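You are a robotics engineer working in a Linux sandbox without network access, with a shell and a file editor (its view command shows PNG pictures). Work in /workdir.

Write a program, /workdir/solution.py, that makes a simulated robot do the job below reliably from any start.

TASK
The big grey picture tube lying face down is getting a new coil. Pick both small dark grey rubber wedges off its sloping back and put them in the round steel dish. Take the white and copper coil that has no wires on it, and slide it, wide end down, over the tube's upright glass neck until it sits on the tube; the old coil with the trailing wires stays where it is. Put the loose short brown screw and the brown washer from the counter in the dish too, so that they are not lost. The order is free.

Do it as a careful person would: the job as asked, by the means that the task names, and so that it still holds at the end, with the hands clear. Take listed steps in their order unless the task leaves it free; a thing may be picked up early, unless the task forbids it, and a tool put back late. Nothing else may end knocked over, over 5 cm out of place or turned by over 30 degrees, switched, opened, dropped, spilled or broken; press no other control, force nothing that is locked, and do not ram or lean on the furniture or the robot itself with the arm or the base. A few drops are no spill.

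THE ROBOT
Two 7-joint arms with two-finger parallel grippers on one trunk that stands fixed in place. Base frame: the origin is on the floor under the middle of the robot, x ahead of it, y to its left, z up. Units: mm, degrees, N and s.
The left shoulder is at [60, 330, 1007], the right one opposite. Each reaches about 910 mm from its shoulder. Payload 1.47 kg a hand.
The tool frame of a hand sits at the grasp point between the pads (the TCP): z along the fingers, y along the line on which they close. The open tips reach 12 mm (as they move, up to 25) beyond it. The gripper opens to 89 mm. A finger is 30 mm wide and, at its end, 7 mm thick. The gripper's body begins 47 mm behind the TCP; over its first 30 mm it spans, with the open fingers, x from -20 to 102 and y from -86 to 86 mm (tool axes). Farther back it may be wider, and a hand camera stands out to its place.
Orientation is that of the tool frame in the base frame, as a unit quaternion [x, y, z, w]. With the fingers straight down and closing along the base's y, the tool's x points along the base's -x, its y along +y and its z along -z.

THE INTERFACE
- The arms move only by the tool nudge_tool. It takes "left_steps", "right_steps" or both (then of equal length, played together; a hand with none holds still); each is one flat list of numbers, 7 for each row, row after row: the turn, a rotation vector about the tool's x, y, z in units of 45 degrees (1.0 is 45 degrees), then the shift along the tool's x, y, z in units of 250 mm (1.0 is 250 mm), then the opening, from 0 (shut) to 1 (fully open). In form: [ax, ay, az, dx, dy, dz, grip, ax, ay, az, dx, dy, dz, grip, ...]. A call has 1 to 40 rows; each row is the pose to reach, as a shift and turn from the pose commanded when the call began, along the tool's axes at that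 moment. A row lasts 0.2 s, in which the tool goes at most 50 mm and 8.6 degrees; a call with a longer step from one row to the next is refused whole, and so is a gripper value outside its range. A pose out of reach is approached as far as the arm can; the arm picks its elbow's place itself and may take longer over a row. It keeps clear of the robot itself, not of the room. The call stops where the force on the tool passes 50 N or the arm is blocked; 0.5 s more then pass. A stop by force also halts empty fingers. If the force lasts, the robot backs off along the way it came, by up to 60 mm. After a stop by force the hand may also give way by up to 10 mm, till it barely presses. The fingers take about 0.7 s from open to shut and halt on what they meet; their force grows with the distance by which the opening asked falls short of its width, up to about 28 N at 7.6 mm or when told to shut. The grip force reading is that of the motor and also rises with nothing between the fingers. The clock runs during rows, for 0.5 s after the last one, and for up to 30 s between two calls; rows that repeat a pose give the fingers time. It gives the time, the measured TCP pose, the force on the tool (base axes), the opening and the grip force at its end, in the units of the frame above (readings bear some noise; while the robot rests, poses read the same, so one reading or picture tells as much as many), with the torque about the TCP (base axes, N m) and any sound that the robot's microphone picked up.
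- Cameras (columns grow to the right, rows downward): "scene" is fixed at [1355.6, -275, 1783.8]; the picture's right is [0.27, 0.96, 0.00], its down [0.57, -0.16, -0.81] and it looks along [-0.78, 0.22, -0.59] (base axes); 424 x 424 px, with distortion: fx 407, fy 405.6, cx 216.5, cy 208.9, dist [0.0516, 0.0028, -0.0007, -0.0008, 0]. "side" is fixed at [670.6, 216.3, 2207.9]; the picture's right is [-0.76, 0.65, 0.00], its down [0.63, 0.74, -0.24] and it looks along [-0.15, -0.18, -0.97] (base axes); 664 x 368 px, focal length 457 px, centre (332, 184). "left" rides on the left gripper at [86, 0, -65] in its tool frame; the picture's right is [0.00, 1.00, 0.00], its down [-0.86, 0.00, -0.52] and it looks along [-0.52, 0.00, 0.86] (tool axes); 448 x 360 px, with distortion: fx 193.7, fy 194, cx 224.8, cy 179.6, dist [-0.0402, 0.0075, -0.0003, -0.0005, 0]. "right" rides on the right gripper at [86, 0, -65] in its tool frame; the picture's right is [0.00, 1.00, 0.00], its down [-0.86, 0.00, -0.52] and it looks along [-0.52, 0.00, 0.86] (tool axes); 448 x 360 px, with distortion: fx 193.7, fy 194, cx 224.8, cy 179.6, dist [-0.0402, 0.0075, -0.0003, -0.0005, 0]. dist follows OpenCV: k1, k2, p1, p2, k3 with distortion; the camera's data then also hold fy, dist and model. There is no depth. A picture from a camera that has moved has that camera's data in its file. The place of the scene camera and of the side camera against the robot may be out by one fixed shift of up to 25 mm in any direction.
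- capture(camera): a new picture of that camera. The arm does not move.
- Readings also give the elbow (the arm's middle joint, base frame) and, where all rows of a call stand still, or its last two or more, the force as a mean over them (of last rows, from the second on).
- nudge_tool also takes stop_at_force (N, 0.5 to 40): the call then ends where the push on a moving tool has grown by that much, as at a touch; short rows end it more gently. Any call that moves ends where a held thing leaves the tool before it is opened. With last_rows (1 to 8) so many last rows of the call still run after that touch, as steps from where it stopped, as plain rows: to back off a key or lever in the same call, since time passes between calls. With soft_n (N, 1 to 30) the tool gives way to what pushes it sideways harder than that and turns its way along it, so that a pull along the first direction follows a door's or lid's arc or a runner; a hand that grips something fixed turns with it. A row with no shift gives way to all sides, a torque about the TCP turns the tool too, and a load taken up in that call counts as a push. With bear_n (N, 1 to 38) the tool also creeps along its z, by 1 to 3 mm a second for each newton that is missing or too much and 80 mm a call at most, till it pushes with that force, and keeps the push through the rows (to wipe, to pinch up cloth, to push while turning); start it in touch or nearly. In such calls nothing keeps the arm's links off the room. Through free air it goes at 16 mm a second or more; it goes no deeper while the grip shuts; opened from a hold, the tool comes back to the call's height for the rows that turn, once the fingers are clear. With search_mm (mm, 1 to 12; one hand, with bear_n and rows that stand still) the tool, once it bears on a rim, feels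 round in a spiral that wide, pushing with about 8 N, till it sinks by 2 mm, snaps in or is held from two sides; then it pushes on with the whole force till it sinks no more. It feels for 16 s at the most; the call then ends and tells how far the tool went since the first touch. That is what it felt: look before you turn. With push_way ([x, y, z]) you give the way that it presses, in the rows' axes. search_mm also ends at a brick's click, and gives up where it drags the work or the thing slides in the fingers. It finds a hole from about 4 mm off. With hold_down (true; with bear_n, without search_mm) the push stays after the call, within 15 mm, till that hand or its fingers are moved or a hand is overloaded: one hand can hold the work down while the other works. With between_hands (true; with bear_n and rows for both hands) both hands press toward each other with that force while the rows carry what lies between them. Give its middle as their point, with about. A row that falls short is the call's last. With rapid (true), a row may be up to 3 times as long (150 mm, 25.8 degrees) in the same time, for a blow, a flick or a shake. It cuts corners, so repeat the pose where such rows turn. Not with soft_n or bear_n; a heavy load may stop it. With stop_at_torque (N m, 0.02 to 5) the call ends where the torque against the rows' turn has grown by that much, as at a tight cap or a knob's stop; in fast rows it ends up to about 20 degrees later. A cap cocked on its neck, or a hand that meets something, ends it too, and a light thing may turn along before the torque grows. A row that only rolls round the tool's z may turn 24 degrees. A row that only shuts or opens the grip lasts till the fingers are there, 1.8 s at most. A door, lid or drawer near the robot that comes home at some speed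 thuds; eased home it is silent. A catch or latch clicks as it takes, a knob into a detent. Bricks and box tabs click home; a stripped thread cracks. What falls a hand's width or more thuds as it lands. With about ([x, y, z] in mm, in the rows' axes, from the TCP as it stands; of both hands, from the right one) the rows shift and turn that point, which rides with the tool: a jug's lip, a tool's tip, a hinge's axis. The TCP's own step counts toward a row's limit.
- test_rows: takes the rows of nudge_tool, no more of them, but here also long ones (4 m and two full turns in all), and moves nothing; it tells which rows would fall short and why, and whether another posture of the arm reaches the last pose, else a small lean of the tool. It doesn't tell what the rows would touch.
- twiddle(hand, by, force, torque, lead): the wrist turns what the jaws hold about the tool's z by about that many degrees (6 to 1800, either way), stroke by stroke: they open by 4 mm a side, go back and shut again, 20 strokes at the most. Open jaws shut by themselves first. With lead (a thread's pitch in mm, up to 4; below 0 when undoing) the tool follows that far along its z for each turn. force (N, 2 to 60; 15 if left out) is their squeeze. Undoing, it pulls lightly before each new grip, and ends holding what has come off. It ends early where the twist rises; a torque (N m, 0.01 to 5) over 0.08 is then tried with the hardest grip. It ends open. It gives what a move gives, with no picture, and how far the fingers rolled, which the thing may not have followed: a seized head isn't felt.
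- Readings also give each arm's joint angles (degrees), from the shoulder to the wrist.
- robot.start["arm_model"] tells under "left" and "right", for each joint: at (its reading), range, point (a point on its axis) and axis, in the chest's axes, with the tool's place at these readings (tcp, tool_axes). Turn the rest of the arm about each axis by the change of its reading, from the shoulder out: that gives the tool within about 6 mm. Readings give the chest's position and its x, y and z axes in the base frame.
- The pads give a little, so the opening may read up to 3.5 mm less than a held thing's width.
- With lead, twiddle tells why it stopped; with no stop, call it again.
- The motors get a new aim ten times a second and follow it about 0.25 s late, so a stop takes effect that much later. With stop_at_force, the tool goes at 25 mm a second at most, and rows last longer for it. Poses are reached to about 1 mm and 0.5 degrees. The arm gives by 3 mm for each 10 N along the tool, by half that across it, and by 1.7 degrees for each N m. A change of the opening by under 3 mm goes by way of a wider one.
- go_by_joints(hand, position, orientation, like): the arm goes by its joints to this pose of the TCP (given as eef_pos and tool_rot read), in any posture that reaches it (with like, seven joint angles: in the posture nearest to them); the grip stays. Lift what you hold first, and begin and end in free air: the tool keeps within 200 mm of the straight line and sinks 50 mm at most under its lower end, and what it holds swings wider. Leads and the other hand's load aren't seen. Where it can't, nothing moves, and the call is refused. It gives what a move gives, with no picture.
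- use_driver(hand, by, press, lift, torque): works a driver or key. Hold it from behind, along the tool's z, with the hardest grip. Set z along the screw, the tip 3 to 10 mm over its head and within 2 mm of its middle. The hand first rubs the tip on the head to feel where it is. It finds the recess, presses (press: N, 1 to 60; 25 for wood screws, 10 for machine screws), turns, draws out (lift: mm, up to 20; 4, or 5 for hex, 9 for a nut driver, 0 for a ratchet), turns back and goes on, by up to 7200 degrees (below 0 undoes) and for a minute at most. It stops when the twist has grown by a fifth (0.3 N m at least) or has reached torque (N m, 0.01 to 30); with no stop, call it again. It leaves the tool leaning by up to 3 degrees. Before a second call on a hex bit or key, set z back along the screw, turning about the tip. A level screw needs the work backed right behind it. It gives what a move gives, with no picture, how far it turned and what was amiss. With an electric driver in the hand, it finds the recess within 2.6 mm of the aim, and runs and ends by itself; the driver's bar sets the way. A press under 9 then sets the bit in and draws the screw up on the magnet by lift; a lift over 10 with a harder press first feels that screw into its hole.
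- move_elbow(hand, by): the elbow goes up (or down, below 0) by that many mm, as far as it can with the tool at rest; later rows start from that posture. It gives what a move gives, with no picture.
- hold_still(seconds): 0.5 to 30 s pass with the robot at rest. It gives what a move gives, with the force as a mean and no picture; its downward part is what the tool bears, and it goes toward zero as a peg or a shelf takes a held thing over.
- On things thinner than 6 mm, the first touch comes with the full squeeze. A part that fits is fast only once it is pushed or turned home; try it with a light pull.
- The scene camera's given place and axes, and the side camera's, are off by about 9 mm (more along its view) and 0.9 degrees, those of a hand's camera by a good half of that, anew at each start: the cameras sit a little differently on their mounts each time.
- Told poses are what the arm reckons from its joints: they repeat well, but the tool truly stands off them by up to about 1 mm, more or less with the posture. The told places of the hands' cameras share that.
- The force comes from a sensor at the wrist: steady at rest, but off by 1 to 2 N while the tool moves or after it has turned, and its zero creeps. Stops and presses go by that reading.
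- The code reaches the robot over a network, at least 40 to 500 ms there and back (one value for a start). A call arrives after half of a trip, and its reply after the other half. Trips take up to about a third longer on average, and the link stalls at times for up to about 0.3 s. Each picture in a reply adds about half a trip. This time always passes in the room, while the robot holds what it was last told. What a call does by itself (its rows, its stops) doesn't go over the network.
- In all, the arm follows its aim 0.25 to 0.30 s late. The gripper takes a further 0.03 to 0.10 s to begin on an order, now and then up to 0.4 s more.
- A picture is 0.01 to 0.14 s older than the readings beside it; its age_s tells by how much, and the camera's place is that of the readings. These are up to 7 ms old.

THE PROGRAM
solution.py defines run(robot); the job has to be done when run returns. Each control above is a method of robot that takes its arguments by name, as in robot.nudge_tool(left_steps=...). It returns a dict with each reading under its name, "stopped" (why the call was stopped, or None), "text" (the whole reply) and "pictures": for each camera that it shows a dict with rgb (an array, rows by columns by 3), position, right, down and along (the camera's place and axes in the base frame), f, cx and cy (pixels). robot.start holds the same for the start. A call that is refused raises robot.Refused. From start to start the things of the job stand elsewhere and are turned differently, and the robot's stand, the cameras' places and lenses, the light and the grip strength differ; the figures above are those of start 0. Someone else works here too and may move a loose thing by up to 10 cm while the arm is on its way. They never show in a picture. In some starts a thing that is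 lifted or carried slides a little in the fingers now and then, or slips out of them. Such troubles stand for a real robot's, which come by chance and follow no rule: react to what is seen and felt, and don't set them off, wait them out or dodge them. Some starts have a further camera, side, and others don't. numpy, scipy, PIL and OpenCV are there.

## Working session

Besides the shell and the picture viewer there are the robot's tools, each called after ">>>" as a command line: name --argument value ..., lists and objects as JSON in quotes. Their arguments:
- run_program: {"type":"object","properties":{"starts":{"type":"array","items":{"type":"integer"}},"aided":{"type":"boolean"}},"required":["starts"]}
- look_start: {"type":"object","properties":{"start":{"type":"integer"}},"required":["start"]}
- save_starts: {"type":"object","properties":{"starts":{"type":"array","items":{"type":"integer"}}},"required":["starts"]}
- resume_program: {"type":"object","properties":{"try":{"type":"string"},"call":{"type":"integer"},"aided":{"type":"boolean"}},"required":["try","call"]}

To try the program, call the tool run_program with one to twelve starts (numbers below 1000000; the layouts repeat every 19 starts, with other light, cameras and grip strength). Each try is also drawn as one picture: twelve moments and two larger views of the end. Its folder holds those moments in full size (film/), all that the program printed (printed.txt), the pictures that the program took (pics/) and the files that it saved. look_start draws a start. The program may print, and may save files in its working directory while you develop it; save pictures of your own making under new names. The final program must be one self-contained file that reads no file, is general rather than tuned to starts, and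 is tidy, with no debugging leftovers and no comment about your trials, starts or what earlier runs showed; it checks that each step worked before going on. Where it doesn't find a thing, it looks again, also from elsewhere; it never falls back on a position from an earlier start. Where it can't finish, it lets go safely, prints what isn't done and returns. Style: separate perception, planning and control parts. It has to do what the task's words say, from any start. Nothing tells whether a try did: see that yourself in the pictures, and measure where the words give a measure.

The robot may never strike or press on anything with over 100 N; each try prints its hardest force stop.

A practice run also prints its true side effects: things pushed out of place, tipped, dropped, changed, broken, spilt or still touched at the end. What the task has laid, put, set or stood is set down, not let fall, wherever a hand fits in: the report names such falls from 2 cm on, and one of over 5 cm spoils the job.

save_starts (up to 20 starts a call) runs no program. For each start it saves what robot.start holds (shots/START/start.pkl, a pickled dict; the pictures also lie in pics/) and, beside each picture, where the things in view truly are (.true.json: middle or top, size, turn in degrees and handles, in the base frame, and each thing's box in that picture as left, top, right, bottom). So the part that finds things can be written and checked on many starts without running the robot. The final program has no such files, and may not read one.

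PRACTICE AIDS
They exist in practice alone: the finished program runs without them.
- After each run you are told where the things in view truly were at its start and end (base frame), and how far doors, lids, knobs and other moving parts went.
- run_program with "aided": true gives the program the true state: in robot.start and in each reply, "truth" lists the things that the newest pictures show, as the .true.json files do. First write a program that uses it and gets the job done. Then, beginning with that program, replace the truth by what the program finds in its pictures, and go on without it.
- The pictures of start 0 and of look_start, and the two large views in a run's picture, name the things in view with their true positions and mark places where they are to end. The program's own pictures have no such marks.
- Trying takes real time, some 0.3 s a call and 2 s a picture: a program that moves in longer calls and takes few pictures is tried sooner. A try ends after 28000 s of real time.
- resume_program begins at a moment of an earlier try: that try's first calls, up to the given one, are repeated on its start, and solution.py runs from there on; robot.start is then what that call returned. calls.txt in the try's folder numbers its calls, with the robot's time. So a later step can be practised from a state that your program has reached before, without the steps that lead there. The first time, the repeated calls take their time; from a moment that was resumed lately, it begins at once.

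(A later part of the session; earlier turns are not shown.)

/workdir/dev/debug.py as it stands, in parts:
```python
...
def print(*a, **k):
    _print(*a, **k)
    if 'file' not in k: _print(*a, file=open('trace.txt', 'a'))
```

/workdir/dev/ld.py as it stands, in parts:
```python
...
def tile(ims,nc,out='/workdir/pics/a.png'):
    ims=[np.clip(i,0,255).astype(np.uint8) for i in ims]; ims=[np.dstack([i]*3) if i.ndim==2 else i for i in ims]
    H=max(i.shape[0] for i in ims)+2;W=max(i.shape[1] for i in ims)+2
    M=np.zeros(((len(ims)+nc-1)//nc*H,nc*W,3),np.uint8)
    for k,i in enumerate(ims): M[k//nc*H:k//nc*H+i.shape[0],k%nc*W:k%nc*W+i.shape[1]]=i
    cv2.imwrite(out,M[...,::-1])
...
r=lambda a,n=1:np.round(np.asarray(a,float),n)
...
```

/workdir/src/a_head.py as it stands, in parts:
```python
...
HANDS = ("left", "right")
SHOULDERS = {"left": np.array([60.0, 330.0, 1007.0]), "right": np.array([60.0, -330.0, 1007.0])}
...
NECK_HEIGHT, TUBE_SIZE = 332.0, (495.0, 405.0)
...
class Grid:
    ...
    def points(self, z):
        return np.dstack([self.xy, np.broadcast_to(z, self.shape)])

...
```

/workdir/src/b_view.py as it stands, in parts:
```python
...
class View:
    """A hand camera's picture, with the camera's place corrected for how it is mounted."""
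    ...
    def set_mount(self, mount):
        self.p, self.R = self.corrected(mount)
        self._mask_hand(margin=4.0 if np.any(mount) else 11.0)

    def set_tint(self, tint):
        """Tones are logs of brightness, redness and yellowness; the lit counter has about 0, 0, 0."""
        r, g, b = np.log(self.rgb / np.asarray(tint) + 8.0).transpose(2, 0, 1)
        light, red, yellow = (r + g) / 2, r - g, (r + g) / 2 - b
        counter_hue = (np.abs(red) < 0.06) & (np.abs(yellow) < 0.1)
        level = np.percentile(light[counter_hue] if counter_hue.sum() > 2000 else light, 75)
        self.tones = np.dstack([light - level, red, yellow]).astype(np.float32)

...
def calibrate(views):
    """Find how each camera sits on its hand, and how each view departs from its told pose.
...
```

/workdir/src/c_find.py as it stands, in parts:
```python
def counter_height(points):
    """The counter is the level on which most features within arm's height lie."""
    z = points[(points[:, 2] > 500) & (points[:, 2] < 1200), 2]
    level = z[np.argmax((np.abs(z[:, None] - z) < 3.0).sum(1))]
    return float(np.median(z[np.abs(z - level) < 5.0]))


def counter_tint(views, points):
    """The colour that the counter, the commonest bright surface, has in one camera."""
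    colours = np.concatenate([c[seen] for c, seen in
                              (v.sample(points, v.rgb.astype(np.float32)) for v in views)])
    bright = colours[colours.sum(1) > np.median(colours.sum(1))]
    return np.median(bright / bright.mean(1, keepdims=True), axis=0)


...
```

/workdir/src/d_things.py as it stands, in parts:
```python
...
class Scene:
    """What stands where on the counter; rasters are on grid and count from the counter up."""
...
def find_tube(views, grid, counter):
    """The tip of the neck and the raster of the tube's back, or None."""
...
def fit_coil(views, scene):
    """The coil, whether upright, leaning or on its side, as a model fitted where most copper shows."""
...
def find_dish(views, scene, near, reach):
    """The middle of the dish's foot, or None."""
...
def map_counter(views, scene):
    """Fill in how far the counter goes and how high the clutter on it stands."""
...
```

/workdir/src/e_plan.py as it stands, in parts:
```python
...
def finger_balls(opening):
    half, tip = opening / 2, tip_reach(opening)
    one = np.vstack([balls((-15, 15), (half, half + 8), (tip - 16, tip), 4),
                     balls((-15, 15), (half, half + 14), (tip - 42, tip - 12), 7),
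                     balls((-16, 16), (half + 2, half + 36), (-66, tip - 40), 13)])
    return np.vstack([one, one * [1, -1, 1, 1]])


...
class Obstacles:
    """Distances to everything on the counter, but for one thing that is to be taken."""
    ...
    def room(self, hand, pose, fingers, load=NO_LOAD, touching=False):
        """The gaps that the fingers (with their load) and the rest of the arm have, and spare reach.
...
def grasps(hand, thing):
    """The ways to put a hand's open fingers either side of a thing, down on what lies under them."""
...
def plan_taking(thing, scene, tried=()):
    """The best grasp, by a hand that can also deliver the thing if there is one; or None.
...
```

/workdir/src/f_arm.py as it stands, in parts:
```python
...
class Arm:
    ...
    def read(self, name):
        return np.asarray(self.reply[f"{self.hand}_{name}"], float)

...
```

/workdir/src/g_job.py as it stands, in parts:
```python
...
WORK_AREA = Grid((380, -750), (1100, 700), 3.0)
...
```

```bash
cd /workdir && cat >> dev/ld.py <<'EOF'
from PIL import Image
def pv(f, opening=0.0):
    d = json.load(open(f[:-4] + '.json')); d['rgb'] = np.array(Image.open(f).convert('RGB'))
    return View('left' if 'left' in f else 'right', d, opening)
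def surveys_of(run):
    """scene and the view sets of all surveys of a run of the final build"""
    F = [f for f in sorted(glob.glob(run + '/pics/*.png')) if not os.path.basename(f).startswith('000')]
    V = [pv(f) for f in F[:8]]
    mounts, feats = calibrate(V); counter = counter_height(feats)
    tints = {h: counter_tint([v for v in V if v.hand == h], WORK_AREA.points(counter)) for h in HANDS}
    for v in V: v.set_tint(tints[v.hand])
    tube = find_tube(V, WORK_AREA, counter); scene = Scene(WORK_AREA, tube[0][2] - NECK_HEIGHT, *tube)
    sets = [V]
    for k in range(8, len(F) - 7):
        if ['left' in f for f in F[k:k + 8]] == [True] * 4 + [False] * 4:
            W = [pv(f) for f in F[k:k + 8]]
            if all(v.told_p[2] > 1330 for v in W):
                for v in W: v.set_mount(mounts[v.hand]); v.set_tint(tints[v.hand])
                sets.append(W)
    return scene, sets, mounts, tints
EOF
cat > dev/t55.py <<'EOF'
exec(open('/workdir/dev/ld.py').read())
scene, sets, mounts, tints = surveys_of('/workdir/runs/047_start89')
pickle.dump((mounts, tints), open('/tmp/cal89.pkl', 'wb'))
old = within_reach
for k, W in enumerate(sets[1:4]):
    scene.things = []
    scene.dish = find_dish(W, scene, (650., -100.), 480)
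    within_reach = old
    print(k, 'as is', fit_coil(W, scene))
    within_reach = lambda places: np.min([np.linalg.norm(places[..., :2] - at[:2], axis=-1) for at in SHOULDERS.values()], axis=0) < 960
    c = fit_coil(W, scene)
    print('  wider', c, [t.middle for t in c])
    if c:
        scene.things = c; map_counter(W + sets[k], scene)
        g = plan_taking(c[0], scene); print('  grasp', g)
        ob = Obstacles(scene, c[0])
        for a in grasps('right', c[0]):
            print('   ', r(a.contact.p, 0), r(a.contact.angles, 0), [r(ob.room('right', p, finger_balls(a.opening), touching=p is a.contact), 0) for p in (a.contact, a.near, a.far)])
tile([v.rgb for v in sets[1]], 4)
EOF
python3 dev/t55.py
```

```text
dish [ 566.  -233.3] 0.66
copper [ 924.6 -182.3] 2.15
fallen [ 936.8 -220.   930.8    0.2  104.7] -0.33
0 as is []
copper [ 935.5 -183.1] 2.21
fallen [ 932.8 -219.2  940.9  359.7  110.3] -0.34
  wider [Thing(kind='coil', foot=array([ 984.40818697, -219.55694671,  963.04969292]), azimuth=-0.3450213296050284, slope=110.34596602456226, score=0.0)] [array([ 932.8405554 , -219.24641515,  943.92685461])]
  grasp None
    [ 888. -219.  923.] [ -0. 165.  -0.] [array([ -13.,  -55., -114.]), array([ -13.,  -55., -120.]), array([ -13.,  -55., -144.])]
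    [ 889. -219.  923.] [ -0. 175.  -0.] [array([ -13.,  -55., -159.]), array([ -13.,  -55., -172.]), array([ -13.,  -55., -209.])]
    [ 890. -219.  924.] [  -0. -175.   -0.] [array([ -13.,  -55., -205.]), array([ -13.,  -55., -222.]), array([ -13.,  -55., -271.])]
    [ 888. -220.  923.] [ -4. 166. -10.] [array([ -13.,  -55., -107.]), array([ -13.,  -55., -113.]), array([ -13.,  -55., -134.])]
    [ 889. -220.  923.] [ -4. 176. -10.] [array([ -13.,  -55., -152.]), array([ -13.,  -55., -163.]), array([ -13.,  -55., -198.])]
    [ 890. -220.  924.] [  -4. -174.  -10.] [array([ -13.,  -55., -197.]), array([ -13.,  -55., -214.]), array([ -13.,  -55., -261.])]
    [ 887. -220.  923.] [ -8. 167. -19.] [array([-13., -55., -98.]), array([ -13.,  -55., -102.]), array([ -13.,  -55., -120.])]
    [ 889. -220.  923.] [ -8. 177. -19.] [array([ -13.,  -55., -142.]), array([ -13.,  -55., -152.]), array([ -13.,  -55., -184.])]
    [ 890. -220.  925.] [  -8. -173.  -19.] [array([ -13.,  -55., -186.]), array([ -13.,  -55., -202.]), array([ -13.,  -55., -246.])]
    [ 887. -221.  923.] [-12. 168. -28.] [array([-13., -55., -87.]), array([-13., -55., -90.]), array([ -13.,  -55., -104.])]
    [ 889. -221.  924.] [-12. 178. -28.] [array([ -13.,  -55., -130.]), array([ -13.,  -55., -138.]), array([ -13.,  -55., -167.])]
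    [ 890. -221.  925.] [ -12. -172.  -28.] [array([ -13.,  -55., -173.]), array([ -13.,  -55., -188.]), array([ -13.,  -55., -228.])]
    [ 887. -222.  923.] [-17. 171. -37.] [array([-13., -55., -74.]), array([-13., -55., -75.]), array([-13., -55., -84.])]
    [ 888. -222.  924.] [ -17. -179.  -37.] [array([ -13.,  -55., -115.]), array([ -13.,  -55., -122.]), array([ -13.,  -55., -146.])]
    [ 890. -221.  925.] [ -17. -169.  -37.] [array([ -13.,  -55., -158.]), array([ -13.,  -55., -170.]), array([ -13.,  -55., -207.])]
    [ 887. -222.  924.] [-23. 175. -46.] [array([-13., -55., -59.]), array([-13., -55., -57.]), array([-13., -55., -61.])]
    [ 888. -222.  925.] [ -23. -175.  -46.] [array([-13., -55., -99.]), array([ -13.,  -55., -103.]), array([ -13.,  -55., -122.])]
    [ 890. -222.  926.] [ -23. -165.  -46.] [array([ -13.,  -55., -140.]), array([ -13.,  -55., -150.]), array([ -13.,  -55., -182.])]
    [ 887. -223.  925.] [ -32. -178.  -55.] [array([-13., -55., -43.]), array([-13., -55., -39.]), array([-13., -55., -36.])]
    [ 888. -223.  925.] [ -32. -168.  -55.] [array([-13., -55., -81.]), array([-13., -55., -82.]), array([-13., -55., -94.])]
    [ 890. -222.  926.] [ -32. -158.  -55.] [array([ -13.,  -55., -121.]), array([ -13.,  -55., -129.]), array([ -13.,  -55., -154.])]
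    [ 887. -223.  925.] [ -45. -167.  -62.] [array([-13., -55., -26.]), array([-13., -55., -19.]), array([-13., -55.,  -8.])]
    [ 888. -223.  926.] [ -45. -157.  -62.] [array([-13., -55., -62.]), array([-13., -55., -60.]), array([-13., -55., -65.])]
    [ 890. -222.  927.] [ -45. -147.  -62.] [array([ -13.,  -55., -101.]), array([ -13.,  -55., -106.]), array([ -13.,  -55., -124.])]
    [ 886. -223.  928.] [-137.  -82.  -62.] [array([-13., -55.,  36.]), array([-13., -55.,  57.]), array([-13., -54., 103.])]
    [ 887. -223.  928.] [-137.  -72.  -62.] [array([-13., -44.,   9.]), array([-13., -38.,  24.]), array([-10., -48.,  53.])]
    [ 889. -222.  929.] [-137.  -62.  -62.] [array([-13., -23., -25.]), array([-13., -22., -17.]), array([-11., -55.,  -5.])]
    [ 885. -223.  929.] [-150.  -71.  -54.] [array([-13., -40.,  47.]), array([-13., -32.,  71.]), array([  1., -13., 124.])]
    [ 887. -223.  929.] [-150.  -61.  -54.] [array([-13., -15.,  22.]), array([-9., -6., 40.]), array([ 14., -35.,  76.])]
    [ 889. -222.  929.] [-150.  -51.  -54.] [array([-13.,  -8., -11.]), array([-10.,  -6.,   0.]), array([  9., -39.,  19.])]
    [ 885. -222.  929.] [-158.  -65.  -46.] [array([-13., -19.,  55.]), array([ -4., -14.,  81.]), array([ 23.,  13., 141.])]
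    [ 886. -222.  930.] [-158.  -55.  -46.] [array([ -9., -11.,  32.]), array([-1.,  4., 52.]), array([35.,  4., 95.])]
    [ 888. -222.  930.] [-158.  -45.  -46.] [array([-7.,  3.,  1.]), array([-2., 14., 14.]), array([28., -9., 38.])]
    [ 885. -222.  930.] [-164.  -61.  -37.] [array([ 21., -14.,  60.]), array([ 2., -8., 88.]), array([ 38.,  28., 154.])]
    [ 886. -222.  930.] [-164.  -51.  -37.] [array([-7., -6., 39.]), array([ 6., 12., 61.]), array([ 52.,  50., 109.])]
    [ 888. -221.  930.] [-164.  -41.  -37.] [array([-6., 10.,  9.]), array([ 5., 32., 24.]), array([48., 37., 53.])]
    [ 885. -221.  930.] [-169.  -58.  -28.] [array([ 22., -14.,  64.]), array([ 9., -3., 93.]), array([ 51.,  25., 161.])]
    [ 886. -221.  930.] [-169.  -48.  -28.] [array([17., -2., 44.]), array([13., 19., 67.]), array([ 67.,  62., 118.])]
    [ 888. -221.  931.] [-169.  -38.  -28.] [array([14., 16., 14.]), array([17., 41., 31.]), array([65., 79., 63.])]
    [ 885. -217.  930.] [168. -58.  28.] [array([ 53., -14.,  40.]), array([ 9., -3., 62.]), array([ 50.,  39., 111.])]
    [ 886. -217.  930.] [168. -48.  28.] [array([53., -2., 14.]), array([13., 19., 30.]), array([66., 72., 61.])]
    [ 888. -217.  931.] [168. -38.  28.] [array([ 53.,  16., -20.]), array([ 17.,  41., -11.]), array([79., 96.,  3.])]
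    [ 885. -216.  930.] [163. -61.  37.] [array([ -7., -14.,  28.]), array([ 2., -8., 48.]), array([37., 27., 88.])]
    [ 886. -216.  930.] [163. -51.  37.] [array([-7., -6., -0.]), array([ 6., 12., 12.]), array([51., 44., 36.])]
    [ 888. -217.  930.] [163. -41.  37.] [array([ -7.,  10., -35.]), array([  9.,  31., -29.]), array([ 61.,  60., -22.])]
    [ 885. -216.  929.] [157. -65.  46.] [array([-13., -14.,  14.]), array([ -4., -14.,  30.]), array([ 21., -19.,  62.])]
    [ 886. -216.  930.] [157. -55.  46.] [array([-10., -11., -16.]), array([-1., -5., -7.]), array([34., -8.,  8.])]
    [ 888. -216.  930.] [157. -45.  46.] [array([ -7.,  -1., -53.]), array([  2.,  -6., -50.]), array([ 40.,   7., -50.])]
    [ 885. -215.  929.] [148. -72.  55.] [array([-13., -36.,  -1.]), array([-13., -33.,  11.]), array([ -1., -55.,  34.])]
    [ 887. -215.  929.] [148. -62.  55.] [array([-13., -17., -34.]), array([-10., -31., -28.]), array([ 15., -55., -21.])]
    [ 889. -216.  929.] [148. -52.  55.] [array([-13., -28., -72.]), array([ -4., -49., -72.]), array([ 27., -52., -80.])]
    [ 886. -215.  928.] [135. -83.  62.] [array([-13., -55., -18.]), array([-13., -55.,  -9.]), array([-13., -55.,   6.])]
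    [ 887. -215.  928.] [135. -73.  62.] [array([-13., -43., -53.]), array([-13., -48., -50.]), array([-12., -55., -50.])]
    [ 889. -216.  929.] [135. -63.  62.] [array([-13., -43., -92.]), array([-13., -55., -95.]), array([   1.,  -55., -110.])]
    [ 887. -215.  925.] [  43. -168.   62.] [array([-13., -55., -83.]), array([-13., -55., -85.]), array([-13., -55., -98.])]
    [ 888. -215.  926.] [  43. -158.   62.] [array([ -13.,  -55., -125.]), array([ -13.,  -55., -133.]), array([ -13.,  -55., -160.])]
    [ 890. -216.  927.] [  43. -148.   62.] [array([ -13.,  -55., -168.]), array([ -13.,  -55., -181.]), array([ -13.,  -55., -221.])]
    [ 887. -215.  925.] [  30. -179.   54.] [array([-13., -55., -96.]), array([ -13.,  -55., -100.]), array([ -13.,  -55., -117.])]
    [ 888. -215.  925.] [  30. -169.   54.] [array([ -13.,  -55., -139.]), array([ -13.,  -55., -149.]), array([ -13.,  -55., -180.])]
    [ 890. -216.  926.] [  30. -159.   54.] [array([ -13.,  -55., -183.]), array([ -13.,  -55., -198.]), array([ -13.,  -55., -241.])]
    [ 887. -216.  924.] [ 22. 175.  46.] [array([ -13.,  -55., -106.]), array([ -13.,  -55., -111.]), array([ -13.,  -55., -132.])]
    [ 888. -216.  925.] [  22. -175.   46.] [array([ -13.,  -55., -150.]), array([ -13.,  -55., -161.]), array([ -13.,  -55., -196.])]
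    [ 890. -216.  926.] [  22. -165.   46.] [array([ -13.,  -55., -195.]), array([ -13.,  -55., -211.]), array([ -13.,  -55., -258.])]
    [ 887. -216.  923.] [ 16. 171.  37.] [array([ -13.,  -55., -113.]), array([ -13.,  -55., -120.]), array([ -13.,  -55., -143.])]
    [ 888. -216.  924.] [  16. -179.   37.] [array([ -13.,  -55., -158.]), array([ -13.,  -55., -171.]), array([ -13.,  -55., -208.])]
    [ 890. -217.  925.] [  16. -169.   37.] [array([ -13.,  -55., -203.]), array([ -13.,  -55., -221.]), array([ -13.,  -55., -270.])]
    [ 887. -217.  923.] [ 11. 168.  28.] [array([ -13.,  -55., -118.]), array([ -13.,  -55., -125.]), array([ -13.,  -55., -150.])]
    [ 889. -217.  924.] [ 11. 178.  28.] [array([ -13.,  -55., -163.]), array([ -13.,  -55., -176.]), array([ -13.,  -55., -215.])]
    [ 890. -217.  925.] [  11. -172.   28.] [array([ -13.,  -55., -209.]), array([ -13.,  -55., -227.]), array([ -13.,  -55., -277.])]
    [ 887. -218.  923.] [  7. 166.  18.] [array([ -13.,  -55., -119.]), array([ -13.,  -55., -126.]), array([ -13.,  -55., -152.])]
    [ 889. -218.  923.] [  7. 176.  18.] [array([ -13.,  -55., -165.]), array([ -13.,  -55., -178.]), array([ -13.,  -55., -217.])]
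    [ 890. -218.  925.] [   7. -174.   18.] [array([ -13.,  -55., -211.]), array([ -13.,  -55., -229.]), array([ -13.,  -55., -280.])]
    [ 888. -218.  923.] [  3. 166.   9.] [array([ -13.,  -55., -118.]), array([ -13.,  -55., -125.]), array([ -13.,  -55., -149.])]
    [ 889. -218.  923.] [  3. 176.   9.] [array([ -13.,  -55., -164.]), array([ -13.,  -55., -177.]), array([ -13.,  -55., -215.])]
    [ 890. -218.  924.] [   3. -174.    9.] [array([ -13.,  -55., -209.]), array([ -13.,  -55., -227.]), array([ -13.,  -55., -277.])]
dish [ 564.9 -233.2] 0.64
copper [ 924.6 -180.7] 2.6
fallen [ 934.2 -217.1  937.8  359.   110.6] -0.31
1 as is []
copper [ 939.  -182.3] 2.74
fallen [ 933.2 -217.9  940.   359.   111.7] -0.31
  wider [Thing(kind='coil', foot=array([ 984.35052714, -218.81147555,  963.34254805]), azimuth=-1.0129378394270923, slope=111.65317373966495, score=0.0)] [array([ 933.23962108, -217.90778656,  943.04824768])]
  grasp None
    [ 888. -217.  921.] [ -1. 167.  -0.] [array([ -13.,  -55., -122.]), array([ -13.,  -55., -129.]), array([ -13.,  -55., -154.])]
    [ 890. -217.  921.] [ -1. 177.  -0.] [array([ -13.,  -55., -167.]), array([ -13.,  -55., -180.]), array([ -13.,  -55., -219.])]
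    [ 891. -217.  922.] [  -1. -173.   -0.] [array([ -13.,  -55., -212.]), array([ -13.,  -55., -230.]), array([ -13.,  -55., -281.])]
    [ 888. -218.  921.] [ -5. 167. -10.] [array([ -13.,  -55., -114.]), array([ -13.,  -55., -120.]), array([ -13.,  -55., -143.])]
    [ 890. -218.  921.] [ -5. 177. -10.] [array([ -13.,  -55., -158.]), array([ -13.,  -55., -170.]), array([ -13.,  -55., -207.])]
    [ 891. -218.  923.] [  -5. -173.  -10.] [array([ -13.,  -55., -203.]), array([ -13.,  -55., -220.]), array([ -13.,  -55., -269.])]
    [ 888. -219.  921.] [ -9. 168. -19.] [array([ -13.,  -55., -104.]), array([ -13.,  -55., -109.]), array([ -13.,  -55., -128.])]
    [ 890. -219.  922.] [ -9. 178. -19.] [array([ -13.,  -55., -147.]), array([ -13.,  -55., -158.]), array([ -13.,  -55., -192.])]
    [ 891. -218.  923.] [  -9. -172.  -19.] [array([ -13.,  -55., -191.]), array([ -13.,  -55., -208.]), array([ -13.,  -55., -253.])]
    [ 888. -219.  921.] [-14. 170. -29.] [array([-13., -55., -92.]), array([-13., -55., -95.]), array([ -13.,  -55., -110.])]
    [ 889. -219.  922.] [-14. 180. -29.] [array([ -13.,  -55., -134.]), array([ -13.,  -55., -143.]), array([ -13.,  -55., -173.])]
    [ 891. -219.  923.] [ -14. -170.  -29.] [array([ -13.,  -55., -177.]), array([ -13.,  -55., -192.]), array([ -13.,  -55., -233.])]
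    [ 888. -220.  922.] [-19. 173. -38.] [array([-13., -55., -78.]), array([-13., -55., -79.]), array([-13., -55., -89.])]
    [ 889. -220.  922.] [ -19. -177.  -38.] [array([ -13.,  -55., -118.]), array([ -13.,  -55., -125.]), array([ -13.,  -55., -150.])]
    [ 891. -220.  923.] [ -19. -167.  -38.] [array([ -13.,  -55., -161.]), array([ -13.,  -55., -173.]), array([ -13.,  -55., -210.])]
    [ 888. -220.  922.] [-26. 177. -46.] [array([-13., -55., -62.]), array([-13., -55., -60.]), array([-13., -55., -65.])]
    [ 889. -220.  923.] [ -26. -173.  -46.] [array([ -13.,  -55., -101.]), array([ -13.,  -55., -105.]), array([ -13.,  -55., -124.])]
    [ 891. -220.  924.] [ -26. -163.  -46.] [array([ -13.,  -55., -142.]), array([ -13.,  -55., -152.]), array([ -13.,  -55., -184.])]
    [ 888. -221.  923.] [ -35. -176.  -54.] [array([-13., -55., -45.]), array([-13., -55., -40.]), array([-13., -55., -38.])]
    [ 889. -221.  923.] [ -35. -166.  -54.] [array([-13., -55., -82.]), array([-13., -55., -83.]), array([-13., -55., -95.])]
    [ 891. -220.  924.] [ -35. -156.  -54.] [array([ -13.,  -55., -122.]), array([ -13.,  -55., -129.]), array([ -13.,  -55., -154.])]
    [ 887. -221.  923.] [ -48. -164.  -62.] [array([-13., -55., -27.]), array([-13., -55., -19.]), array([-13., -55.,  -9.])]
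    [ 889. -221.  924.] [ -48. -154.  -62.] [array([-13., -55., -62.]), array([-13., -55., -60.]), array([-13., -55., -64.])]
    [ 890. -221.  925.] [ -48. -144.  -62.] [array([ -13.,  -55., -100.]), array([ -13.,  -55., -104.]), array([ -13.,  -55., -122.])]
    [ 886. -221.  926.] [-137.  -83.  -60.] [array([-13., -55.,  37.]), array([-13., -55.,  59.]), array([-13., -55., 107.])]
    [ 888. -221.  927.] [-137.  -73.  -60.] [array([-13., -47.,  12.]), array([-13., -41.,  28.]), array([-11., -48.,  59.])]
    [ 889. -221.  927.] [-137.  -63.  -60.] [array([-13., -25., -21.]), array([-13., -22., -12.]), array([-12., -55.,   3.])]
    [ 886. -221.  927.] [-149.  -73.  -53.] [array([-13., -44.,  48.]), array([-13., -36.,  73.]), array([ -2., -18., 129.])]
    [ 887. -221.  927.] [-149.  -63.  -53.] [array([-13., -19.,  25.]), array([-11., -10.,  44.]), array([ 10., -26.,  83.])]
    [ 889. -220.  928.] [-149.  -53.  -53.] [array([-13., -10.,  -6.]), array([-10.,  -8.,   6.]), array([  3., -30.,  27.])]
    [ 886. -220.  927.] [-158.  -66.  -45.] [array([-13., -24.,  57.]), array([ -5., -14.,  84.]), array([ 20.,   8., 147.])]
    [ 887. -220.  928.] [-158.  -56.  -45.] [array([-10., -14.,  35.]), array([-3., -1., 56.]), array([ 27.,  14., 103.])]
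    [ 889. -220.  928.] [-158.  -46.  -45.] [array([-7., -1.,  5.]), array([-6., 10., 20.]), array([22., -5., 47.])]
    [ 886. -220.  928.] [-164.  -62.  -36.] [array([ -7., -14.,  62.]), array([  0., -12.,  91.]), array([ 35.,  22., 159.])]
    [ 887. -220.  928.] [-164.  -52.  -36.] [array([ -7., -10.,  42.]), array([ 4.,  8., 66.]), array([ 43.,  53., 117.])]
    [ 889. -219.  929.] [-164.  -42.  -36.] [array([-7.,  6., 13.]), array([ 4., 28., 30.]), array([41., 46., 62.])]
< truncated lines 128-134 >
...ay([ 6., -8., 61.]), array([ 46.,  31., 109.])]
    [ 887. -215.  928.] [166. -50.  29.] [array([56., -7., 13.]), array([10., 14., 29.]), array([61., 64., 60.])]
    [ 889. -215.  929.] [166. -40.  29.] [array([ 56.,  11., -20.]), array([ 14.,  35., -11.]), array([75., 90.,  4.])]
    [ 886. -214.  928.] [161. -63.  38.] [array([ -7., -14.,  26.]), array([ -1., -14.,  45.]), array([32., 18., 84.])]
    [ 887. -214.  928.] [161. -53.  38.] [array([ -7., -11.,  -2.]), array([ 3.,  6., 10.]), array([46., 34., 34.])]
    [ 889. -215.  928.] [161. -43.  38.] [array([ -7.,   5., -37.]), array([  7.,  26., -31.]), array([ 54.,  53., -24.])]
    [ 886. -214.  927.] [154. -67.  46.] [array([-13., -19.,  11.]), array([ -7., -14.,  26.]), array([ 17., -30.,  57.])]
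    [ 887. -214.  928.] [154. -57.  46.] [array([-13., -14., -19.]), array([ -4., -13., -10.]), array([ 30., -19.,   4.])]
    [ 889. -214.  928.] [154. -47.  46.] [array([ -9.,  -6., -55.]), array([ -1., -15., -53.]), array([ 36.,  -4., -53.])]
    [ 886. -213.  927.] [145. -74.  54.] [array([-13., -43.,  -6.]), array([-13., -39.,   6.]), array([ -6., -55.,  28.])]
    [ 887. -213.  927.] [145. -64.  54.] [array([-13., -26., -38.]), array([-13., -37., -33.]), array([  9., -55., -26.])]
    [ 889. -214.  928.] [145. -54.  54.] [array([-13., -31., -76.]), array([ -7., -55., -76.]), array([ 23., -55., -85.])]
    [ 886. -213.  926.] [132. -86.  62.] [array([-13., -55., -23.]), array([-13., -55., -15.]), array([-13., -55.,  -2.])]
    [ 888. -213.  926.] [132. -76.  62.] [array([-13., -50., -58.]), array([-13., -52., -56.]), array([-13., -55., -58.])]
    [ 890. -214.  927.] [132. -66.  62.] [array([-13., -49., -97.]), array([ -13.,  -55., -100.]), array([  -3.,  -55., -116.])]
    [ 888. -213.  923.] [  43. -167.   60.] [array([-13., -55., -91.]), array([-13., -55., -94.]), array([ -13.,  -55., -110.])]
    [ 889. -213.  924.] [  43. -157.   60.] [array([ -13.,  -55., -133.]), array([ -13.,  -55., -142.]), array([ -13.,  -55., -171.])]
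    [ 891. -214.  925.] [  43. -147.   60.] [array([ -13.,  -55., -176.]), array([ -13.,  -55., -190.]), array([ -13.,  -55., -232.])]
    [ 888. -213.  923.] [  31. -177.   53.] [array([ -13.,  -55., -104.]), array([ -13.,  -55., -109.]), array([ -13.,  -55., -129.])]
    [ 889. -214.  923.] [  31. -167.   53.] [array([ -13.,  -55., -148.]), array([ -13.,  -55., -158.]), array([ -13.,  -55., -192.])]
    [ 891. -214.  924.] [  31. -157.   53.] [array([ -13.,  -55., -191.]), array([ -13.,  -55., -207.]), array([ -13.,  -55., -253.])]
    [ 888. -214.  922.] [ 22. 176.  45.] [array([ -13.,  -55., -115.]), array([ -13.,  -55., -121.]), array([ -13.,  -55., -145.])]
    [ 889. -214.  923.] [  22. -174.   45.] [array([ -13.,  -55., -159.]), array([ -13.,  -55., -171.]), array([ -13.,  -55., -208.])]
    [ 891. -214.  924.] [  22. -164.   45.] [array([ -13.,  -55., -203.]), array([ -13.,  -55., -221.]), array([ -13.,  -55., -270.])]
    [ 888. -214.  922.] [ 16. 172.  36.] [array([ -13.,  -55., -122.]), array([ -13.,  -55., -130.]), array([ -13.,  -55., -156.])]
    [ 889. -215.  922.] [  16. -178.   36.] [array([ -13.,  -55., -167.]), array([ -13.,  -55., -181.]), array([ -13.,  -55., -220.])]
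    [ 891. -215.  923.] [  16. -168.   36.] [array([ -13.,  -55., -212.]), array([ -13.,  -55., -231.]), array([ -13.,  -55., -281.])]
    [ 888. -215.  921.] [ 11. 169.  27.] [array([ -13.,  -55., -126.]), array([ -13.,  -55., -135.]), array([ -13.,  -55., -162.])]
    [ 889. -215.  922.] [ 11. 179.  27.] [array([ -13.,  -55., -172.]), array([ -13.,  -55., -186.]), array([ -13.,  -55., -226.])]
    [ 891. -215.  923.] [  11. -171.   27.] [array([ -13.,  -55., -217.]), array([ -13.,  -55., -236.]), array([ -13.,  -55., -288.])]
    [ 888. -216.  921.] [  6. 168.  18.] [array([ -13.,  -55., -128.]), array([ -13.,  -55., -136.]), array([ -13.,  -55., -163.])]
    [ 890. -216.  921.] [  6. 178.  18.] [array([ -13.,  -55., -173.]), array([ -13.,  -55., -187.]), array([ -13.,  -55., -228.])]
    [ 891. -216.  923.] [   6. -172.   18.] [array([ -13.,  -55., -219.]), array([ -13.,  -55., -238.]), array([ -13.,  -55., -290.])]
    [ 888. -216.  921.] [  2. 167.   8.] [array([ -13.,  -55., -126.]), array([ -13.,  -55., -134.]), array([ -13.,  -55., -160.])]
    [ 890. -216.  921.] [  2. 177.   8.] [array([ -13.,  -55., -171.]), array([ -13.,  -55., -185.]), array([ -13.,  -55., -225.])]
    [ 891. -217.  923.] [   2. -173.    8.] [array([ -13.,  -55., -217.]), array([ -13.,  -55., -236.]), array([ -13.,  -55., -287.])]
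dish [ 565.5 -233.6] 0.66
copper [ 924.6 -181.6] 2.18
fallen [ 935.  -221.9  934.   356.6  106.9] -0.33
2 as is []
copper [ 934.8 -182.5] 2.24
fallen [ 939.1 -218.1  930.7    1.3  108.4] -0.32
  wider [Thing(kind='coil', foot=array([ 991.30269907, -216.97935573,  951.07066653]), azimuth=1.253946090896638, slope=108.36071930665129, score=0.0)] [array([ 939.11512935, -218.12168854,  933.74575262])]
  grasp None
    [ 893. -219.  914.] [  2. 163.   0.] [array([ -13.,  -55., -113.]), array([ -13.,  -55., -119.]), array([ -13.,  -55., -139.])]
    [ 894. -219.  915.] [  2. 173.   0.] [array([ -13.,  -55., -159.]), array([ -13.,  -55., -170.]), array([ -13.,  -55., -205.])]
    [ 896. -219.  916.] [   2. -177.    0.] [array([ -13.,  -55., -205.]), array([ -13.,  -55., -222.]), array([ -13.,  -55., -269.])]
    [ 893. -220.  914.] [ -2. 164.  -8.] [array([ -13.,  -55., -109.]), array([ -13.,  -55., -114.]), array([ -13.,  -55., -133.])]
    [ 894. -220.  915.] [ -2. 174.  -8.] [array([ -13.,  -55., -154.]), array([ -13.,  -55., -165.]), array([ -13.,  -55., -198.])]
    [ 896. -220.  916.] [  -2. -176.   -8.] [array([ -13.,  -55., -199.]), array([ -13.,  -55., -216.]), array([ -13.,  -55., -261.])]
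    [ 893. -221.  914.] [ -5. 164. -18.] [array([ -13.,  -55., -102.]), array([ -13.,  -55., -105.]), array([ -13.,  -55., -122.])]
    [ 894. -220.  915.] [ -5. 174. -18.] [array([ -13.,  -55., -146.]), array([ -13.,  -55., -156.]), array([ -13.,  -55., -187.])]
    [ 896. -220.  916.] [  -5. -176.  -18.] [array([ -13.,  -55., -191.]), array([ -13.,  -55., -206.]), array([ -13.,  -55., -250.])]
    [ 893. -221.  914.] [ -9. 166. -27.] [array([-13., -55., -92.]), array([-13., -55., -94.]), array([ -13.,  -55., -108.])]
    [ 894. -221.  915.] [ -9. 176. -27.] [array([ -13.,  -55., -135.]), array([ -13.,  -55., -144.]), array([ -13.,  -55., -172.])]
    [ 896. -221.  916.] [  -9. -174.  -27.] [array([ -13.,  -55., -180.]), array([ -13.,  -55., -194.]), array([ -13.,  -55., -235.])]
    [ 893. -222.  915.] [-13. 168. -36.] [array([-13., -55., -81.]), array([-13., -55., -81.]), array([-13., -55., -91.])]
    [ 894. -222.  915.] [-13. 178. -36.] [array([ -13.,  -55., -123.]), array([ -13.,  -55., -130.]), array([ -13.,  -55., -154.])]
    [ 896. -221.  916.] [ -13. -172.  -36.] [array([ -13.,  -55., -166.]), array([ -13.,  -55., -179.]), array([ -13.,  -55., -216.])]
    [ 893. -222.  915.] [-19. 172. -46.] [array([-13., -55., -68.]), array([-13., -55., -66.]), array([-13., -55., -71.])]
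    [ 894. -222.  916.] [ -19. -178.  -46.] [array([ -13.,  -55., -108.]), array([ -13.,  -55., -113.]), array([ -13.,  -55., -132.])]
    [ 896. -222.  917.] [ -19. -168.  -46.] [array([ -13.,  -55., -151.]), array([ -13.,  -55., -161.]), array([ -13.,  -55., -193.])]
    [ 893. -223.  916.] [-26. 178. -54.] [array([-13., -55., -53.]), array([-13., -55., -49.]), array([-13., -55., -47.])]
    [ 894. -223.  916.] [ -26. -172.  -54.] [array([-13., -55., -92.]), array([-13., -55., -94.]), array([ -13.,  -55., -107.])]
    [ 896. -222.  917.] [ -26. -162.  -54.] [array([ -13.,  -55., -133.]), array([ -13.,  -55., -141.]), array([ -13.,  -55., -168.])]
    [ 892. -223.  917.] [ -38. -173.  -62.] [array([-13., -55., -37.]), array([-13., -55., -31.]), array([-13., -55., -22.])]
    [ 894. -223.  917.] [ -38. -163.  -62.] [array([-13., -55., -74.]), array([-13., -55., -74.]), array([-13., -55., -80.])]
    [ 895. -222.  918.] [ -38. -153.  -62.] [array([ -13.,  -55., -115.]), array([ -13.,  -55., -120.]), array([ -13.,  -55., -141.])]
    [ 891. -223.  919.] [-136.  -81.  -64.] [array([-13., -55.,  23.]), array([-13., -55.,  42.]), array([-13., -55.,  84.])]
    [ 893. -223.  920.] [-136.  -71.  -64.] [array([-13., -53.,  -6.]), array([-13., -48.,   7.]), array([-13., -38.,  32.])]
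    [ 895. -223.  920.] [-136.  -61.  -64.] [array([-13., -34., -42.]), array([-13., -26., -35.]), array([-13., -55., -27.])]
    [ 891. -223.  920.] [-149.  -70.  -56.] [array([-13., -46.,  34.]), array([-13., -38.,  56.]), array([ -8., -19., 105.])]
    [ 893. -223.  920.] [-149.  -60.  -56.] [array([-13., -23.,   7.]), array([-13., -13.,  23.]), array([ -1., -30.,  55.])]
    [ 894. -222.  921.] [-149.  -50.  -56.] [array([-13., -13., -27.]), array([-13., -11., -18.]), array([ -5., -46.,  -4.])]
    [ 891. -223.  921.] [-157.  -63.  -48.] [array([-13., -24.,  43.]), array([-12., -14.,  68.]), array([ 14.,   9., 123.])]
    [ 892. -222.  921.] [-157.  -53.  -48.] [array([-13., -14.,  18.]), array([-7., -2., 36.]), array([17., -2., 74.])]
    [ 894. -222.  921.] [-157.  -43.  -48.] [array([-13.,  -3., -15.]), array([-13.,   7.,  -4.]), array([ 16., -15.,  16.])]
    [ 891. -222.  921.] [-163.  -59.  -39.] [array([-13., -14.,  49.]), array([ -4., -12.,  76.]), array([ 30.,  24., 137.])]
    [ 892. -222.  921.] [-163.  -49.  -39.] [array([ -8., -12.,  26.]), array([-3.,  7., 46.]), array([37., 40., 90.])]
    [ 894. -222.  922.] [-163.  -39.  -39.] [array([-7.,  4., -6.]), array([-3., 24.,  7.]), array([35., 24., 32.])]
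    [ 891. -221.  922.] [-168.  -56.  -29.] [array([ -7., -14.,  53.]), array([ 0., -7., 81.]), array([ 44.,  35., 146.])]
    [ 892. -221.  922.] [-168.  -46.  -29.] [array([-7., -7., 32.]), array([ 4., 15., 53.]), array([ 55.,  69., 100.])]
    [ 894. -221.  922.] [-168.  -36.  -29.] [array([-7., 11.,  0.]), array([ 8., 36., 15.]), array([54., 67., 43.])]
    [ 891. -221.  922.] [-172.  -55.  -20.] [array([ -6., -14.,  56.]), array([ 7., -3., 84.]), array([ 56.,  31., 151.])]
    [ 892. -221.  922.] [-172.  -45.  -20.] [array([-4., -3., 35.]), array([12., 21., 57.]), array([ 72.,  70., 107.])]
    [ 894. -220.  922.] [-172.  -35.  -20.] [array([-4., 16.,  4.]), array([16., 43., 19.]), array([ 72., 107.,  50.])]
    [ 891. -217.  922.] [171. -56.  27.] [array([ -7., -14.,  37.]), array([ 2., -6., 59.]), array([ 47.,  39., 110.])]
    [ 892. -217.  922.] [171. -46.  27.] [array([-7., -6., 10.]), array([ 6., 16., 26.]), array([62., 72., 59.])]
    [ 894. -217.  922.] [171. -36.  27.] [array([ -7.,  12., -24.]), array([ 10.,  38., -14.]), array([ 75., 102.,   1.])]
    [ 891. -216.  921.] [167. -58.  36.] [array([-10., -14.,  26.]), array([ -4., -11.,  46.]), array([33., 27., 90.])]
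    [ 892. -217.  922.] [167. -48.  36.] [array([ -7., -10.,  -2.]), array([-1.,  9., 11.]), array([47., 52., 37.])]
    [ 894. -217.  922.] [167. -38.  36.] [array([ -7.,   6., -38.]), array([  2.,  29., -31.]), array([ 59.,  67., -22.])]
    [ 891. -216.  921.] [161. -62.  46.] [array([-13., -14.,  14.]), array([ -8., -14.,  31.]), array([18., -8., 67.])]
    [ 892. -216.  921.] [161. -52.  46.] [array([-13., -14., -17.]), array([-5.,  0., -6.]), array([31.,  3., 13.])]
    [ 894. -216.  921.] [161. -42.  46.] [array([-13.,  -1., -53.]), array([ -4.,  -1., -49.]), array([ 42.,  16., -47.])]
    [ 891. -215.  920.] [154. -68.  54.] [array([-13., -35.,  -0.]), array([-13., -26.,  14.]), array([ -2., -49.,  41.])]
    [ 892. -216.  920.] [154. -58.  54.] [array([-13., -15., -33.]), array([-13., -22., -25.]), array([ 13., -51., -14.])]
    [ 894. -216.  921.] [154. -48.  54.] [array([-13., -22., -71.]), array([ -9., -45., -69.]), array([ 23., -43., -74.])]
    [ 891. -215.  920.] [142. -77.  62.] [array([-13., -55., -15.]), array([-13., -55.,  -4.]), array([-13., -55.,  15.])]
    [ 892. -215.  920.] [142. -67.  62.] [array([-13., -42., -50.]), array([-13., -48., -45.]), array([-13., -55., -42.])]
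    [ 894. -216.  920.] [142. -57.  62.] [array([-13., -40., -89.]), array([-13., -55., -91.]), array([  -2.,  -55., -102.])]
    [ 892. -215.  917.] [  44. -169.   64.] [array([-13., -55., -78.]), array([-13., -55., -78.]), array([-13., -55., -86.])]
    [ 893. -215.  917.] [  44. -159.   64.] [array([ -13.,  -55., -119.]), array([ -13.,  -55., -125.]), array([ -13.,  -55., -148.])]
    [ 895. -216.  918.] [  44. -149.   64.] [array([ -13.,  -55., -162.]), array([ -13.,  -55., -174.]), array([ -13.,  -55., -209.])]
    [ 892. -215.  916.] [ 31. 180.  56.] [array([-13., -55., -90.]), array([-13., -55., -92.]), array([ -13.,  -55., -105.])]
    [ 894. -215.  917.] [  31. -170.   56.] [array([ -13.,  -55., -133.]), array([ -13.,  -55., -141.]), array([ -13.,  -55., -168.])]
    [ 895. -216.  917.] [  31. -160.   56.] [array([ -13.,  -55., -177.]), array([ -13.,  -55., -191.]), array([ -13.,  -55., -231.])]
    [ 893. -216.  915.] [ 23. 173.  48.] [array([ -13.,  -55., -101.]), array([ -13.,  -55., -105.]), array([ -13.,  -55., -121.])]
    [ 894. -216.  916.] [  23. -177.   48.] [array([ -13.,  -55., -145.]), array([ -13.,  -55., -155.]), array([ -13.,  -55., -185.])]
    [ 896. -216.  917.] [  23. -167.   48.] [array([ -13.,  -55., -189.]), array([ -13.,  -55., -205.]), array([ -13.,  -55., -248.])]
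    [ 893. -216.  915.] [ 17. 169.  39.] [array([ -13.,  -55., -109.]), array([ -13.,  -55., -114.]), array([ -13.,  -55., -133.])]
    [ 894. -216.  915.] [ 17. 179.  39.] [array([ -13.,  -55., -154.]), array([ -13.,  -55., -165.]), array([ -13.,  -55., -198.])]
    [ 896. -217.  916.] [  17. -171.   39.] [array([ -13.,  -55., -199.]), array([ -13.,  -55., -215.]), array([ -13.,  -55., -261.])]
    [ 893. -217.  915.] [ 12. 166.  29.] [array([ -13.,  -55., -114.]), array([ -13.,  -55., -120.]), array([ -13.,  -55., -141.])]
    [ 894. -217.  915.] [ 12. 176.  29.] [array([ -13.,  -55., -160.]), array([ -13.,  -55., -171.]), array([ -13.,  -55., -206.])]
    [ 896. -217.  916.] [  12. -174.   29.] [array([ -13.,  -55., -205.]), array([ -13.,  -55., -222.]), array([ -13.,  -55., -270.])]
    [ 893. -218.  914.] [  8. 165.  20.] [array([ -13.,  -55., -117.]), array([ -13.,  -55., -123.]), array([ -13.,  -55., -145.])]
    [ 894. -218.  915.] [  8. 175.  20.] [array([ -13.,  -55., -162.]), array([ -13.,  -55., -174.]), array([ -13.,  -55., -210.])]
    [ 896. -218.  916.] [   8. -175.   20.] [array([ -13.,  -55., -208.]), array([ -13.,  -55., -226.]), array([ -13.,  -55., -274.])]
    [ 893. -218.  914.] [  5. 164.  11.] [array([ -13.,  -55., -117.]), array([ -13.,  -55., -123.]), array([ -13.,  -55., -144.])]
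    [ 894. -218.  915.] [  5. 174.  11.] [array([ -13.,  -55., -162.]), array([ -13.,  -55., -174.]), array([ -13.,  -55., -210.])]
    [ 896. -218.  916.] [   5. -176.   11.] [array([ -13.,  -55., -208.]), array([ -13.,  -55., -226.]), array([ -13.,  -55., -274.])]
```

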